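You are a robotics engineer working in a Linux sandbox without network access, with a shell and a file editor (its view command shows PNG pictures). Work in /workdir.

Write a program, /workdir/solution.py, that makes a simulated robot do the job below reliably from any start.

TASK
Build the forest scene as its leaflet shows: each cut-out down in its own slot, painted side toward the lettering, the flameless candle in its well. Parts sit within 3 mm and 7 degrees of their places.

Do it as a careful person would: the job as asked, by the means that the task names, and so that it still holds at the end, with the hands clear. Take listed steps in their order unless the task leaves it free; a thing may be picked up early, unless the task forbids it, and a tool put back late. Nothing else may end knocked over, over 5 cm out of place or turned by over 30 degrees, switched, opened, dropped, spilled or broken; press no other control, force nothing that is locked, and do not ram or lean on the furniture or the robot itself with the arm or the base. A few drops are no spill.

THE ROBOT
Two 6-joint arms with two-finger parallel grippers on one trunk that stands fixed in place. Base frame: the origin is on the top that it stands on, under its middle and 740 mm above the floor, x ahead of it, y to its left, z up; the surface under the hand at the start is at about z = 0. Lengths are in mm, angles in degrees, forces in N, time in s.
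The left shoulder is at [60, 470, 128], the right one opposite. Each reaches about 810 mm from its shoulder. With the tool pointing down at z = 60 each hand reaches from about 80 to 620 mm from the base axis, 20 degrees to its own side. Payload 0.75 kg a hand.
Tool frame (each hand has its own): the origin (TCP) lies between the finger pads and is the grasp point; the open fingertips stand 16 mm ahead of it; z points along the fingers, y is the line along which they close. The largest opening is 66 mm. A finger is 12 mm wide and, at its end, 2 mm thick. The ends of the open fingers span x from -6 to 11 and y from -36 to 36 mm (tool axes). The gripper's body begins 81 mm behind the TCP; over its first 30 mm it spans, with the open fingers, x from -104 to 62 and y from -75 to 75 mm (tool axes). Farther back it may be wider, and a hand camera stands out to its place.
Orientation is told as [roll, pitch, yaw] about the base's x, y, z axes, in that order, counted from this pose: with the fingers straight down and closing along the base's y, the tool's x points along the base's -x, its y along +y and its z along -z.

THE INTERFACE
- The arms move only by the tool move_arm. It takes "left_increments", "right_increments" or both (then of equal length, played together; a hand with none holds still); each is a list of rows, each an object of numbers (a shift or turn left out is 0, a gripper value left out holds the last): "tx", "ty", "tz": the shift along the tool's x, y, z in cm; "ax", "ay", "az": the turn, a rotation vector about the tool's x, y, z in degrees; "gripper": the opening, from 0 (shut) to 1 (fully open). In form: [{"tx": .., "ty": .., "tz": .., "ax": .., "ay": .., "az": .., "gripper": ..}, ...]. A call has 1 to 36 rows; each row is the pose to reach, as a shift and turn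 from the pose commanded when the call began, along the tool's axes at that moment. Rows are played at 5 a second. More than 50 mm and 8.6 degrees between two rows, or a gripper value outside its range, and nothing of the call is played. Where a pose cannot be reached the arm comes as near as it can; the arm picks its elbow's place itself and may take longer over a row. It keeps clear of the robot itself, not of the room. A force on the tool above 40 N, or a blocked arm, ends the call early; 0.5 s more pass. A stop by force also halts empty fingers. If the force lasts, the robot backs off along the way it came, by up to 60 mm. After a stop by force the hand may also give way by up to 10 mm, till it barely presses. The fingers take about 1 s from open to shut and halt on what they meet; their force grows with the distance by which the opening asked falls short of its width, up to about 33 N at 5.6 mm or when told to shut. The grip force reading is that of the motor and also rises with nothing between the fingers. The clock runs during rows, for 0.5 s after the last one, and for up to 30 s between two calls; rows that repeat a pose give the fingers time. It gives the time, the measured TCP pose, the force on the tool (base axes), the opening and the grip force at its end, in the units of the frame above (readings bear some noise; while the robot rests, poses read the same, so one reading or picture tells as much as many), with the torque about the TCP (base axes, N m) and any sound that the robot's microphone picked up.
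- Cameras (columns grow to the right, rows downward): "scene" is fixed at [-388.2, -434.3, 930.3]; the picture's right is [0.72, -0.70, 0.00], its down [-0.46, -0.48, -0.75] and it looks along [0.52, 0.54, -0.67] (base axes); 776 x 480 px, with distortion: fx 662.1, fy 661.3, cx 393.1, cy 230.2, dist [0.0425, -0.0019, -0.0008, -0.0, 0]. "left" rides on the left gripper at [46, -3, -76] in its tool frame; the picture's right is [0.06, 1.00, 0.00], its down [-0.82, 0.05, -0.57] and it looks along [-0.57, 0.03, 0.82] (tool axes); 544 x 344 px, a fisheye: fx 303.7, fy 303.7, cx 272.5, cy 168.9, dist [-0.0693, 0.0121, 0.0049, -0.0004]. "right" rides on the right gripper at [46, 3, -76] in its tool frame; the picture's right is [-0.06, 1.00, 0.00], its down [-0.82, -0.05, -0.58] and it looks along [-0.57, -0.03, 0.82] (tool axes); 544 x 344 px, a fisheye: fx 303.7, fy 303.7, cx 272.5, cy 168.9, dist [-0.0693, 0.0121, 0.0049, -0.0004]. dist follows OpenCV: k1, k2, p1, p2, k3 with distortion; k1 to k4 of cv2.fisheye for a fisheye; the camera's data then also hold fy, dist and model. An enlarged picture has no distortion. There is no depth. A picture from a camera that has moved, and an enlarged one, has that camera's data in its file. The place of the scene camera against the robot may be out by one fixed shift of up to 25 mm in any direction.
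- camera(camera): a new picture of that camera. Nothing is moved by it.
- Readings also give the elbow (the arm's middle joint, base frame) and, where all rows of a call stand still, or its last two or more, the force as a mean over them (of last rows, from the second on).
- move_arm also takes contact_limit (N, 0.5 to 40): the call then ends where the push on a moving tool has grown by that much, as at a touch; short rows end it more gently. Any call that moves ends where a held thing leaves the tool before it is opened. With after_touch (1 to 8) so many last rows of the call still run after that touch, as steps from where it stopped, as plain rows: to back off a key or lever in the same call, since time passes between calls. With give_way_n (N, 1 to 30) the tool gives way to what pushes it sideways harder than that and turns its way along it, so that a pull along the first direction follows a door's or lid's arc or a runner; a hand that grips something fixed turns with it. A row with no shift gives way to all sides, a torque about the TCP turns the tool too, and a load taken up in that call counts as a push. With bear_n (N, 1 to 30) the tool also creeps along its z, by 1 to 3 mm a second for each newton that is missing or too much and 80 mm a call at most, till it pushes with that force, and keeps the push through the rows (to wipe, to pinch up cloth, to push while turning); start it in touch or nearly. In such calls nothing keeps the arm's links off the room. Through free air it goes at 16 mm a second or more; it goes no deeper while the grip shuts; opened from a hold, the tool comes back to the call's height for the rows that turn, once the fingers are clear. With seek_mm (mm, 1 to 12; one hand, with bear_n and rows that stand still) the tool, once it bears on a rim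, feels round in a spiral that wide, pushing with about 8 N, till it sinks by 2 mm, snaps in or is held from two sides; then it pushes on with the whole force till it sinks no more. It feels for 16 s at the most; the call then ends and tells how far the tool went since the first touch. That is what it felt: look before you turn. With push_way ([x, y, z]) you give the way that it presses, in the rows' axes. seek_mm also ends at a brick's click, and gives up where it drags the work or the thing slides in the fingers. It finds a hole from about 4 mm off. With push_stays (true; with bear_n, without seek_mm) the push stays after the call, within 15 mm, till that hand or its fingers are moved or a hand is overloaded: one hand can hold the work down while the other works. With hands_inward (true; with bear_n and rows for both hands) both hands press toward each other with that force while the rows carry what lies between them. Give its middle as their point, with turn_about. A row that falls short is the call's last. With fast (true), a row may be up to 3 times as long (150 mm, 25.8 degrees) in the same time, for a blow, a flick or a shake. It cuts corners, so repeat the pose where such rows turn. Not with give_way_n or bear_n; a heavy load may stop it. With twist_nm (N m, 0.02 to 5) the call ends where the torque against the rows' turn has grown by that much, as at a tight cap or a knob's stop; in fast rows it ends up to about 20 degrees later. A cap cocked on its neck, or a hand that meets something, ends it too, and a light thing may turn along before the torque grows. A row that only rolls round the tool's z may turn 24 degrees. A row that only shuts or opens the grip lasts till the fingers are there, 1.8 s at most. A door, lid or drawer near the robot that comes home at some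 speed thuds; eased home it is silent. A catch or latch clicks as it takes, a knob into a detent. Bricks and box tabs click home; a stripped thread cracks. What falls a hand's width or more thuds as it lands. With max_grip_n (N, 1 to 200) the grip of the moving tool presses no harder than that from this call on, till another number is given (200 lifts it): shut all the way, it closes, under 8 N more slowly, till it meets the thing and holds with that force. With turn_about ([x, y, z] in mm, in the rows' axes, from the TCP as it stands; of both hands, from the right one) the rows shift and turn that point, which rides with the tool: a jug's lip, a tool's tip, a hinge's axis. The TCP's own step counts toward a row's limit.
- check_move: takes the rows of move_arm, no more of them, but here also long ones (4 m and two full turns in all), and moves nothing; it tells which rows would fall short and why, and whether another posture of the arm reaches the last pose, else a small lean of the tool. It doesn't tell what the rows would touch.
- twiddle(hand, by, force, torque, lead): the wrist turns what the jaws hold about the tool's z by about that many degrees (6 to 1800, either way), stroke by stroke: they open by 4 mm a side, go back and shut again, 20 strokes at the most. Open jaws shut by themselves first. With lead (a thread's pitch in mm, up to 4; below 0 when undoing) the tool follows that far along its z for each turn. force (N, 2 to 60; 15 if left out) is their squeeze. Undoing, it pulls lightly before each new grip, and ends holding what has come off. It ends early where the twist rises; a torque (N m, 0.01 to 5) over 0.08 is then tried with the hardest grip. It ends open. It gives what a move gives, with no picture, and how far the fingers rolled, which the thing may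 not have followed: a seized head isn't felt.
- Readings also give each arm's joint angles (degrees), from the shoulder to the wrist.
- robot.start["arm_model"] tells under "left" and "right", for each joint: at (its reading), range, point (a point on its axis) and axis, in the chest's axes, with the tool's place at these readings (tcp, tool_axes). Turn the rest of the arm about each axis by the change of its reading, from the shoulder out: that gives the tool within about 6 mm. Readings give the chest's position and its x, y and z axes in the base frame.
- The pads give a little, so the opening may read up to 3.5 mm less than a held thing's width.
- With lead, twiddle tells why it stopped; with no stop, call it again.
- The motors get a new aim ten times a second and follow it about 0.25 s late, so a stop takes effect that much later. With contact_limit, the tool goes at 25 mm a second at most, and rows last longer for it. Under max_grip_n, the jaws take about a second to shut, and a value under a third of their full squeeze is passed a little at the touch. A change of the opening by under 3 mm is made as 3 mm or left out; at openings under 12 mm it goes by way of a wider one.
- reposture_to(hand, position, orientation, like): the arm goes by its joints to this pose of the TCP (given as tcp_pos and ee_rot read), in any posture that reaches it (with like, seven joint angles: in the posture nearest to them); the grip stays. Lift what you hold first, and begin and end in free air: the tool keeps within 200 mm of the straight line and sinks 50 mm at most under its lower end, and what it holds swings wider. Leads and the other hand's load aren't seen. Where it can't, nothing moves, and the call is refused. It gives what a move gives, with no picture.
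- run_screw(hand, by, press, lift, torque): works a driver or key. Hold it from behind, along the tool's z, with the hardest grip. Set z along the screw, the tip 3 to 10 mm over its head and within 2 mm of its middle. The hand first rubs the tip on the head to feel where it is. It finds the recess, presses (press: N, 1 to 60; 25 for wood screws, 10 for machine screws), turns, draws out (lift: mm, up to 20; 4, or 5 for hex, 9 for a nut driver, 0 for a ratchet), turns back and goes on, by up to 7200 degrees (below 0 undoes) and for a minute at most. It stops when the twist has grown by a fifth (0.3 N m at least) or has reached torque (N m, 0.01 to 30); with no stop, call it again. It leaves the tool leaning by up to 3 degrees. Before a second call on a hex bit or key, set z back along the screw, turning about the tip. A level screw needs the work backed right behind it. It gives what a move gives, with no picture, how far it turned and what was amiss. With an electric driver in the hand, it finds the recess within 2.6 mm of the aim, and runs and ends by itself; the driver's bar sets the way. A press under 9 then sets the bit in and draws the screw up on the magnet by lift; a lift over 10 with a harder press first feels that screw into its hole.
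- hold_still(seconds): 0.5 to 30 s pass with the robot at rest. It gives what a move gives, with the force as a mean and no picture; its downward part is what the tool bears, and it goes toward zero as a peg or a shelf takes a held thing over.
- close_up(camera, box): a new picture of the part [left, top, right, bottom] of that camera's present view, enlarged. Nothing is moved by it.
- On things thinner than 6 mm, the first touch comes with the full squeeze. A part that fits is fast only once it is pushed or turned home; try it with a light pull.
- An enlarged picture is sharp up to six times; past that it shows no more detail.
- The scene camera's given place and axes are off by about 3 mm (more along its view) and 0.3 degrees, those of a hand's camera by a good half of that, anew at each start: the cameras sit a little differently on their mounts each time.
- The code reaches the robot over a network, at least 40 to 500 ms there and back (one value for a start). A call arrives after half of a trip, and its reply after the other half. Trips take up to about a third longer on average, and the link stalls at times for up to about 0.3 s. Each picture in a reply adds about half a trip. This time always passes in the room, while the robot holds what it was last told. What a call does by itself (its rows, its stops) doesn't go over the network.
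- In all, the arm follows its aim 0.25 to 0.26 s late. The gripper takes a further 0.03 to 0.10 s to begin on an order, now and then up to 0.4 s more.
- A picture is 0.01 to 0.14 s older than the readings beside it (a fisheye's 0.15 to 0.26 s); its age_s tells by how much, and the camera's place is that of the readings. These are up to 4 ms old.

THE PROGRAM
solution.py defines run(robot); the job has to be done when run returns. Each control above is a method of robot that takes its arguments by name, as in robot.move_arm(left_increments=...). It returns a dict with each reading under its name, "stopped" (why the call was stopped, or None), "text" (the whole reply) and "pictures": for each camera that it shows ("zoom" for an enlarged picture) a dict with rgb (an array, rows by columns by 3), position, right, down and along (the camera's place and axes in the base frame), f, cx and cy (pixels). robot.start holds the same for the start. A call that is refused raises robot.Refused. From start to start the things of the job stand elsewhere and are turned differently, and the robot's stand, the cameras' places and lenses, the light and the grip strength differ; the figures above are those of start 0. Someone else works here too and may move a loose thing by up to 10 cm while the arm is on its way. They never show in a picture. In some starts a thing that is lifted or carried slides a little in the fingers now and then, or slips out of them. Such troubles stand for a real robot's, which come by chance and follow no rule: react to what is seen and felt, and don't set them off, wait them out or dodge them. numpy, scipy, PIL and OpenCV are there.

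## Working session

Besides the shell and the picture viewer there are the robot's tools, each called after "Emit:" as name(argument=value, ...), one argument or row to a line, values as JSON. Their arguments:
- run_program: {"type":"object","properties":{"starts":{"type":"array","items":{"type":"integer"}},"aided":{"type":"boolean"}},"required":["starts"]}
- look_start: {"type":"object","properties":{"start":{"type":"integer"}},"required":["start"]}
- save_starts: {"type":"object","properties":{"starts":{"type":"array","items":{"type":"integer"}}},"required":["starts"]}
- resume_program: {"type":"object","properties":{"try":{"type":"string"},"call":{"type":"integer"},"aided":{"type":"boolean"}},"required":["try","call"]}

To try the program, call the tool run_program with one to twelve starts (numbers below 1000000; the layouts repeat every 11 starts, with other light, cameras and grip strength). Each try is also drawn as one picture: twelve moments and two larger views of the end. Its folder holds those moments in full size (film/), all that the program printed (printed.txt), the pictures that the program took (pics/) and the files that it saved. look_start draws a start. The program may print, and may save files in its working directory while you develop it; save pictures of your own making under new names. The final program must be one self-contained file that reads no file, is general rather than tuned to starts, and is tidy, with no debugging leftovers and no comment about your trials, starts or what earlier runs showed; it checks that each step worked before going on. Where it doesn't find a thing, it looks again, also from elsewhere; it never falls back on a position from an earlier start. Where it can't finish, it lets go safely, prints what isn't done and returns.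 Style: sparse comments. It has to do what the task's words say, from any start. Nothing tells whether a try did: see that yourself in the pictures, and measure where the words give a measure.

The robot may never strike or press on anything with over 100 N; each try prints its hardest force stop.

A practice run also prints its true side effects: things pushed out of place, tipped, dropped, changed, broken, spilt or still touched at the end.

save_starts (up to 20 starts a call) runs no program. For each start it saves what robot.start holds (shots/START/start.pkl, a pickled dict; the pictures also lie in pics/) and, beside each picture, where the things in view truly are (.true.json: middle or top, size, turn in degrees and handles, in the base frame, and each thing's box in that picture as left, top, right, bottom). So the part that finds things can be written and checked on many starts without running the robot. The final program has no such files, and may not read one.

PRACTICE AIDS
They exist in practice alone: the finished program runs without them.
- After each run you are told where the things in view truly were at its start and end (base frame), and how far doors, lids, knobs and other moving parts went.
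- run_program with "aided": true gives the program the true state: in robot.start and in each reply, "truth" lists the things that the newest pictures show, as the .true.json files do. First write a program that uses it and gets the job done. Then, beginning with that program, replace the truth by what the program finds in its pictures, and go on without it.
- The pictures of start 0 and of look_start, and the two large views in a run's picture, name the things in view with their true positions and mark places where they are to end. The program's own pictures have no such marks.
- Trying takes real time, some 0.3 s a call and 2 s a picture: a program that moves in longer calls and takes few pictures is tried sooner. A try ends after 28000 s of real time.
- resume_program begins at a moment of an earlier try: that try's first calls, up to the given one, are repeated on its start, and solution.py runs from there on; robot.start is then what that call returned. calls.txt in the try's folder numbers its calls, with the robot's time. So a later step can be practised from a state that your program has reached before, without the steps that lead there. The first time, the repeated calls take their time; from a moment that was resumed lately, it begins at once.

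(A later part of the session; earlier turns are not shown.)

```bash
cd /workdir && cat src/e_job.py src/z_debug.py
```

```text
# ---------------------------------------------------------------- the job

# where the finger pads may go on each cut-out (x, z), the best place first
PADS = {"mountain": [(0, 84), (0, 100)], "forest": [(-21, 68), (-21, 76), (19, 66)], "fir": [(0, 62), (0, 70), (0, 80)],
        "cabin": [(0, 54), (2, 62)], "moose": [(-8, 43), (-14, 44), (0, 46)], "bear": [(4, 37), (-6, 37)]}
AREA, AREA_SIZE = shift(230, 150, 0), (280, 480)
NEAR_BOX = [187, 0, 357, 170]


def heights(T, steps):
    return [shift(0, 0, h) @ T for h in steps]


def grasps(name):
    """Poses of the tool on a part, each with its demerit."""
    off = DOWN @ shift(*-PAD)
    if name == "candle":
        return [(shift(0, 0, CANDLE_TOP - 3) @ turn("y", lean) @ off, 0.08 * abs(lean)) for lean in range(-32, 33, 8)]
    return [(shift(x, 0, z) @ turn("y", lean) @ turn("z", side) @ off, 0.1 * abs(lean) + k)
            for k, (x, z) in enumerate(PADS[name]) for lean in (0, 9, -9, 18, -18, 27, -27) for side in (0, 180)]


def thickness(name):
    return 2 * CANDLE_RADIUS if name == "candle" else THICK


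def overhead(name, grasp):
    """How far above a grasp the fingertips are clear of the part."""
    return PARTS[name].points(9)[:, 2].max() - apply(grasp, finger(20, 1))[:, 2].min() + 14


def flame_colour(view, T):
    top = view.sample(view.project(apply(T, np.c_[circle(0, 0, 14), np.full(24, CANDLE_TOP)]))[None])[0]
    flame = view.sample(view.project(apply(T, [(0, 0, CANDLE_TOP + z) for z in (6, 9, 12)]))[None])[0]
    top, flame = np.median(top, 0), np.median(flame, 0)
    return top.min() > 0.65 * top.max() and flame[2] / flame[0] < 0.75 * top[2] / top[0]


def white_discs(view, around, reach, count=4):
    """Where something white and round stands out."""
    image, ok = view.flatten(shift(0, 0, CANDLE_TOP) @ around, *reach, 2.0)
    white = np.log(image.min(2) + 15)
    radius = 2 * np.hypot(*np.mgrid[-16:17, -16:17])
    disc, ring = ((band / band.sum()).astype(np.float32) for band in ((radius > 7) & (radius < 17), abs(radius - 28) < 4))
    score = (cv2.filter2D(white, -1, disc) - cv2.filter2D(white, -1, ring) + 0.5 * cv2.filter2D(white, -1, disc)) * ok
    spots = []
    for _ in range(count):
        i, j = cv2.minMaxLoc(score)[3]
        spots.append(around @ shift(2 * i - reach[0], 2 * j - reach[1], 0))
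        cv2.circle(score, (i, j), 15, 0, -1)
    return spots


class Job:
    def __init__(self, robot):
        self.robot, self.arm = robot, Arm(robot, "left")
        self.base = Board("base", BASE, BASE_TOP, PLACES, TAB_DEPTH)
        self.racks = [Board("rack", model, RACK_TOP, rack, RACK_TOP - RACK_FLOOR, rack)
                      for model, rack in zip(RACK_BOARDS, RACKS)]
        self.loose = {}
        self.held, self.hold = None, None
        self.scene_shift = np.eye(4)

    # ---- moving

    def solids(self, without=None):
        out = list(FIXTURES)
        for board in [self.base, *self.racks]:
            if board.T is not None:
                out += board.model.at(board.T)
                out += [s for part in board.holds if part != without for s in PARTS[part].at(board.T @ board.seats[part])]
        return out + [s for part, T in self.loose.items() if part != without for s in PARTS[part].at(T)]

    def travel(self, T, opening=None):
        points = gripper(max(self.arm.width, opening or 0))
        if self.held:
            points = np.vstack([points, apply(self.hold, PARTS[self.held].points(5))])
        if not self.arm.reaches(T):
            raise Trouble("a place is out of reach")
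        if not self.arm.follow(route(self.arm, T, points, self.solids()) or [self.arm.joints(T)], opening, rest=3):
            raise Trouble("the arm was stopped on its way")

    def lookout(self, P, distance=320, swing=0):
        """A pose of the tool whose camera has P in the free part of its view."""
        azimuth = np.degrees(np.arctan2(*(P[:2] - self.arm.shoulder[:2])[::-1]))
        for lean in range(0, 50, 8):
            T = shift(*P) @ turn("z", azimuth + swing) @ turn("y", -lean) @ DOWN
            T = T @ shift(0.36 * distance - 46, 0, 77 - 0.93 * distance)
            T[2, 3] = max(T[2, 3], 205)
            if self.arm.reaches(shift(0, 0, 25) @ T):
                break
        return T

    # ---- finding

    def scene(self):
        return View(self.robot.camera(camera="scene")["pictures"]["scene"], self.scene_shift)

    def spot(self, view, board, around, reach, yaws, loose=(20, 20, 20, 0.4, 0.4, 4)):
        model = board.filled()
        hits = search(view, board.model, level(around, board.top), reach, yaws, 2.5, 3 if board is self.base else 6)
        return max((Fit(model, T, [view], (), loose, (5, 3, 1.5, 0.8)) for T in hits), key=Fit.merit)

    def survey(self):
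        """Finds the boards, and from how they look from several places the joints' zero errors."""
        scene, sightings = self.scene(), []
        rough = {board: self.spot(scene, board, AREA, AREA_SIZE, range(0, 360, 4)) for board in [self.base, *self.racks]}
        for board, swing in ((self.racks[1], 0), (self.base, -35), (self.base, 35), (self.racks[0], 0)):
            guess = rough[board].T if board.T is None else board.T
            self.travel(self.lookout(guess[:3, 3], swing=swing), 66)
            view = self.arm.look()
            fit = self.spot(view, board, guess, 70, range(-12, 13, 3), (20, 5))
            fit = Fit(board.filled(), fit.T, [view], (), (20, 5), (1.5, 0.7, 0.3))
            if fit.merit() < 0.6:
                raise Trouble("the %s is not found" % board.name)
            sightings.append((board, self.arm.read, inv(view.tool) @ fit.T))
            board.T = level(fit.T, board.top)
            self.calibrate(sightings)
        self.scene_shift = shift(*(self.base.T - rough[self.base].T)[:3, 3])

    def calibrate(self, sightings):
        boards = list({board: 0 for board, _, _ in sightings})

        def places(x):
            return {b: b.T @ shift(*v[:2], 0) @ turn("z", v[2]) for b, v in zip(boards, x[6:].reshape(-1, 3))}

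        def misfit(x):
            T = places(x)
            off = [untwist(inv(T[b]) @ self.arm.tool(read + x[:6]) @ seen) for b, read, seen in sightings]
            return np.r_[(np.array(off) / (2, 2, 2, 0.5, 0.5, 0.4)).ravel(), x[:6] / (0.1, 1, 1, 3, 3, 3)]

        x = least_squares(misfit, np.r_[self.arm.offset, np.zeros(3 * len(boards))], loss="soft_l1").x
        for board, T in places(x).items():
            board.T = T
        self.arm.goal = self.arm.goal + x[:6] - self.arm.offset
        self.arm.offset = x[:6]

    def spot_candle(self, view, around, reach):
        fits = [Fit(PARTS["candle"], T, [view], (), (10, 10, 3, 0.5, 0.5, 0.1), (3, 1.5, 0.7))
                for T in white_discs(view, around, reach)]
        return sorted(fits, key=lambda fit: -fit.share - flame_colour(view, fit.T))

    def find_candle(self):
        for guess in self.spot_candle(self.scene(), AREA, AREA_SIZE)[:2]:
            self.travel(self.lookout(guess.T[:3, 3], 280), 66)
            view = self.arm.look()
            fit = self.spot_candle(view, level(guess.T, 0), (130, 130))[0]
            if fit.share > 0.6 and flame_colour(view, fit.T):
                self.loose["candle"] = shift(*fit.T[:2, 3], 0)
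                return
        raise Trouble("the candle is not found")

    def sight(self, board, views, T, loose=(4, 1.2)):
        """A board's pose as it is seen from here."""
        blockers = [s for other in [self.base, *self.racks] if other is not board for s in other.standing(other.T)]
        if self.held:
            blockers += PARTS[self.held].at(views[0].tool @ self.hold)
        if board is self.base:
            return Fit(board.model, T, views, blockers + board.standing(T), loose)
        return Fit(board.filled(), T, views, blockers, loose)

    # ---- choosing a grasp

    def room(self, name, T, opening, steps):
        """Merit of a place for the tool, from its room on the way down; None if it is out of reach."""
        poses = heights(T, steps)
        if all(self.arm.reaches(pose) for pose in heights(T, (-6, steps[-1] + 10))):
            gap = clearances(poses, gripper(opening), self.solids(name), 12).min()
            return min(gap, 10) / 2 + 2 * min(gap - 3, 0)

    def best_place(self, name, T, grasp, opening, steps):
        turns = [turn("z", a) for a in range(0, 360, 15)] if name == "candle" else [np.eye(4)]
        rated = [(self.room(name, T @ S @ grasp, opening, steps), S) for S in turns]
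        return max((r for r in rated if r[0] is not None), key=lambda r: r[0], default=(-np.inf, None))

    def choose(self, name, source):
        target, options = self.base.T @ self.base.seats[name], []
        for grasp, demerit in grasps(name):
            here, S = self.best_place(name, source, grasp, thickness(name) + 18, (0, 20, overhead(name, grasp)))
            if S is not None:
                there, U = self.best_place(name, target, grasp, thickness(name) + 5, (4, 14, 30, 60, 100))
                outlook = -np.sign(grasp[0, 0] * PLACES[name][0]) * (name != "candle")
                options.append((here + there - demerit - outlook, grasp, S, U))
        merit, *choice = max(options, key=lambda option: option[0], default=(-np.inf,))
        if merit < -15:
            raise Trouble("there is no room to grasp the " + name)
        return choice

    # ---- picking

    def take(self, name):
        arm, rack = self.arm, next((rack for rack in self.racks if name in rack.holds), None)
        source = rack.T @ rack.seats[name] if rack else self.loose[name]
        grasp, S, self.turned = self.choose(name, source)
        source, above = source @ S, overhead(name, grasp)

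        def measure(views):
            if rack:
                fit = self.sight(rack, views, source @ inv(rack.seats[name]))
                return fit, fit.T @ rack.seats[name]
            fit = Fit(PARTS[name], source, views, (), (4, 4, 3, 0.7, 0.7, 0.1))
            return fit, fit.T

        self.travel(shift(0, 0, above) @ source @ grasp, thickness(name) + 26)
        for height in (above, 8):
            fit, source = measure([arm.look()])
            if fit.share < 0.4:
                raise Trouble("the %s is not where it was" % name)
            arm.go(shift(0, 0, min(height, 8) if height > 8 else 0) @ source @ grasp, thickness(name) + 18)
        arm.settle(source @ grasp, within=(1.2, 0.9, 2, 0.6, 1, 0.6))
        arm.grip(0)
        if abs(arm.width - thickness(name) + 1) > 3:
            raise Trouble("the grip on the %s failed" % name)
        views = [arm.look(), arm.look(NEAR_BOX)]
        fit, source = measure(views)
        self.held, self.hold = name, inv(views[0].tool) @ source
        self.note('rack hold', untwist(inv(self.hold) @ inv(grasp)))
        self.nominal = inv(grasp)
        if rack:
            rack.holds.remove(name)
        else:
            del self.loose[name]
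        self.check_hold(views)
        arm.goal = arm.q
        arm.go(shift(0, 0, 32) @ arm.T, step=6)
        self.check_hold([arm.look(NEAR_BOX)])

    def check_hold(self, views):
        T = views[0].tool @ self.hold
        pad = apply(inv(self.hold), PAD)
        A = np.eye(6)
        A[:3, 3:] = np.radians(np.cross(np.eye(3), pad)).T
        fit = Fit(PARTS[self.held], T, views[-1:], (), A.T @ np.diag(np.array([1.5, 1, 1.5, 0.7, 1.5, 0.7]) ** -2.0) @ A, (1.5, 0.7, 0.3, 0.15, 0.1))
        self.note('hold', untwist(inv(inv(views[0].tool) @ fit.T) @ self.nominal), np.sqrt(np.diag(fit.cov)))
        return inv(views[0].tool) @ fit.T

    # ---- placing

    def put(self, name):
        arm, base = self.arm, self.base
        seat, seen = base.seats[name] @ self.turned, base.T

        def tool_at(height):
            return seen @ seat @ shift(0, 0, TAB_DEPTH + height) @ inv(self.hold)

        def error():
            return untwist(inv(seen @ seat @ shift(0, 0, TAB_DEPTH)) @ arm.T @ self.hold)

        def look(near=True):
            views = [arm.look()] + ([arm.look(NEAR_BOX)] if near else [])
            fit = self.sight(base, views, seen)
            if fit.share < 0.4:
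                raise Trouble("the base is not where it was")
            if near:
                self.hold = self.check_hold(views)
            return fit.T

        self.travel(tool_at(150 if base.holds else 60))
        seen = look(False)
        arm.go(tool_at(18), step=16)
        seen = look()
        self.note('at 18', error())
        self.side_view(name, seen @ seat)
        arm.go(tool_at(4), step=4)
        for _ in range(2):
            arm.settle(tool_at(3) @ self.hold, self.hold, (0.5, 0.35, 1.5, 1, 0.7, 0.3), 5)
            self.note('settled', error())
            seen = look()
            self.note('seen', error())
            if (np.abs(error()[[0, 1, 5]]) < (0.8, 0.5, 0.4)).all():
                break
        arm.go(tool_at(-6), step=1.5, free=False)
        self.note('pressed', error())
        for k in range(5):
            if error()[2] < -3:
                break
            seen = look()
            self.note('stuck', error())
            r = 1.5 + 0.7 * k
            arm.follow([arm.joints(seen @ seat @ shift(r * np.cos(a), r * np.sin(a), TAB_DEPTH - 6) @ inv(self.hold))
                        for a in np.linspace(0, 2 * np.pi, 12)] + [arm.joints(tool_at(-6))], free=False)
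            self.note('wiggled', error())
        arm.go(tool_at(-9 if name == "candle" else -15), step=2, free=False)
        self.note('home', error())
        seen = look()
        self.note('home seen', error())
        arm.grip(thickness(name) + 6)
        self.held = None
        base.holds.append(name)
        base.T = level(seen, base.top)
        arm.goal = arm.q
        arm.go(shift(0, 0, overhead(name, inv(self.hold)) + 10) @ arm.T, step=8)

    def work(self):
        other = Arm(self.robot, "right")
        if other.T[1, 3] > -400:
            other.reposture(shift(300, -480, 300) @ DOWN)
        self.arm.reposture(shift(0, 0, 20) @ self.arm.T)
        self.survey()
        for name in ORDER:
            if name == "candle":
                self.find_candle()
            self.take(name)
            self.put(name)
        self.travel(self.lookout(self.base.T[:3, 3], 400), 66)
        self.arm.look()


def run(robot):
    Job(robot).work()


# ---- development only
import pickle, os, traceback, time
np.set_printoptions(precision=2, suppress=True, linewidth=220, formatter={'float': lambda v: f'{v:6.2f}'})
_out = open('debug.txt' if __name__ != 'replay' else '/tmp/debug.txt', 'w')
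_print = print


def dbg(*a): _print(*a, file=_out, flush=True)


DBG = {'n': 0, 'fits': [], 'log': [], 'draw': True}


def _show(T): return f'{T[:3,3]} {Rotation.from_matrix(T[:3,:3]).as_euler("xyz",degrees=True)}'


def _note(self, *a): dbg(f'[{len(DBG["log"])-1}]', *a)


Job.note = _note


def _side(self, name, T):
    v = View(self.robot.start['pictures']['scene'], self.scene_shift)
    P = T[:3, 3] + [0, 0, 55]
    u = v.project(P); r = 130 * v.data['f'] / norm(P - v.eye)
    self.robot.close_up(camera='scene', box=[float(x) for x in (u[0] - r * 1.2, u[1] - r * .75, u[0] + r * 1.2, u[1] + r * .75)])


Job.side_view = _side
_fit = Fit.__init__


def _fit2(self, model, T, views, blockers=(), *a, **k):
    _fit(self, model, T, views, blockers, *a, **k)
    DBG['fits'].append((len(DBG['log']) - 1, self, model, T, views, blockers))
    who = next((n for n, m in [('base', BASE), *PARTS.items()] if m is model), 'model')
    dbg(f'   fit[{len(DBG["log"])-1}] {who:8s} share {self.share:.2f} len {self.length:4.0f} moved {untwist(inv(T)@self.T)} at {_show(self.T)}')


Fit.__init__ = _fit2
_cal = Job.calibrate


def _cal2(self, s):
    _cal(self, s); self.note('offset', self.arm.offset, [_show(b.T) for b in (self.base, *self.racks) if b.T is not None])


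Job.calibrate = _cal2
_choose = Job.choose


def _choose2(self, name, *a, **k):
    t = time.process_time(); c = _choose(self, name, *a, **k); self.note('====', name, 'grasp', _show(c[0] @ DOWN), 'cpu %.1f' % (time.process_time() - t)); return c


Job.choose = _choose2


class _Rec:
    def __init__(s, robot):
        s.r = robot; s.start = robot.start; s.Refused = robot.Refused; DBG['log'].append(('start', {}, robot.start))

    def __getattr__(s, n):
        f = getattr(s.r, n)

        def g(**k):
            try:
                o = f(**k)
            except s.Refused as e:
                DBG['log'].append((n, k, str(e))); dbg('REFUSED', n, e); raise
            DBG['log'].append((n, k, o))
            if o.get('stopped') or 'reach' in o['text'] or 'sound' in o['text'].lower():
                dbg(f'[{len(DBG["log"])-1}] !!', o['stopped'], [l for l in o['text'].split('\n') if not l.startswith(('left_', 'right_', 'chest', 'time_s', 'left joints'))])
            return o
        return g


_run = run


def run(robot):
    try:
        _run(_Rec(robot))
    finally:
        print('cpu', time.process_time())
        if not getattr(robot, 'replay', False): pickle.dump(DBG['log'], open('log.pkl', 'wb'))
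```

```bash
cd /workdir && cat dev/build.sh dev/replay.py dev/lib.py dev/view.py
```

```text
#!/bin/bash
cd /workdir
if [ "$1" = final ]; then cat src/[a-y]_*.py > solution.py; else cat src/*.py > solution.py; fi
python3 -c "import ast;ast.parse(open('solution.py').read())"
import sys,glob,pickle,numpy as np,cv2
sys.path.insert(0,'/workdir/dev')
from view import sheet
class End(BaseException): pass
class Replay:
    replay=True
    class Refused(Exception): pass
    def __init__(s,log): s.log=log; s.i=0; s.start=log[0][2]
    def __getattr__(s,n):
        def g(**k):
            s.i+=1
            if s.i>=len(s.log) or s.log[s.i][0]!=n or s.log[s.i][1].get('camera')!=k.get('camera'): print('diverged at',s.i,n); raise End
            if isinstance(s.log[s.i][2],str): raise s.Refused(s.log[s.i][2])
            return s.log[s.i][2]
        return g
def replay(n,own=True,upto=None):
    d=glob.glob(f'/workdir/runs/{n}*')[0]; log=pickle.load(open(d+'/log.pkl','rb'))[:upto]
    src=open(d+'/solution.py').read() if own else ''.join(open(f).read() for f in sorted(glob.glob('/workdir/src/*.py')))
    G={'__name__':'replay'}; exec(compile(src,'sol','exec'),G)
    try: G['run'](Replay(log))
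    except End: pass
    except Exception as e: print('ended',repr(e))
    return G,log
def draw(G,f,k=-1,prior=False):
    i,fit,model,T0,views,blockers=f; v=views[k]; im=v.rgb.copy()
    cs,_=cv2.findContours(v.mask,cv2.RETR_LIST,cv2.CHAIN_APPROX_SIMPLE); cv2.drawContours(im,cs,-1,(255,0,255),1)
    for T,col in ([(T0,(255,0,0))] if prior else [])+[(fit.T,(0,255,0))]:
        for x in G['seen_edges'](v,model,T,blockers)[1]: cv2.circle(im,(int(x[0]*16),int(x[1]*16)),14,col,-1,cv2.LINE_AA,4)
    return im
import sys,glob,pickle,json,time
sys.path.insert(0,'/workdir/dev')
from view import sheet
for f in sorted(glob.glob('/workdir/src/[a-y]_*.py')): exec(compile(open(f).read(),f,'exec'))
np.set_printoptions(precision=2,suppress=True,linewidth=200)
def load(n): return pickle.load(open(glob.glob(f'/workdir/runs/{n}*/log.pkl')[0],'rb'))
def pic(log,i): return list(log[i][2]['pictures'].values())[0]
def start(s):
    st=pickle.load(open(f'/workdir/shots/{s}/start.pkl','rb')); th={}
    for c in ['scene','left','right']:
        for x in json.load(open(f'/workdir/shots/{s}/pics/000_{c}.true.json'))['things']: th[x['name']]=x
    return st,th
def show(T): return f'{T[:3,3]} rpy {Rotation.from_matrix(T[:3,:3]).as_euler("xyz",degrees=True)}'
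def overlay(view,model,T,blockers=(),im=None,col=(0,255,0)):
    if im is None:
        im=view.rgb.copy(); 
        cs,_=cv2.findContours(view.mask,cv2.RETR_LIST,cv2.CHAIN_APPROX_SIMPLE); cv2.drawContours(im,cs,-1,(255,0,255),1)
    e,u,n,p=seen_edges(view,model,T,blockers)
    for x in u: cv2.circle(im,(int(x[0]*16),int(x[1]*16)),10,col,-1,cv2.LINE_AA,4)
    return im
import numpy as np, cv2
def sheet(ims,fn,cols=3,labels=None,scale=1.0):
    ims=[np.ascontiguousarray(i) for i in ims]
    if scale!=1: ims=[cv2.resize(i,None,fx=scale,fy=scale,interpolation=cv2.INTER_AREA if scale<1 else cv2.INTER_CUBIC) for i in ims]
    H=max(i.shape[0] for i in ims); W=max(i.shape[1] for i in ims)
    rows=-(-len(ims)//cols); out=np.zeros((rows*H,cols*W,3),np.uint8)
    for k,i in enumerate(ims):
        if i.ndim==2: i=np.dstack([i]*3)
        y,x=k//cols*H,k%cols*W; out[y:y+i.shape[0],x:x+i.shape[1]]=i
        if labels is not None: cv2.putText(out,str(labels[k]),(x+4,y+16),0,0.55,(0,255,255),2)
    cv2.imwrite(fn,out[:,:,::-1])
```

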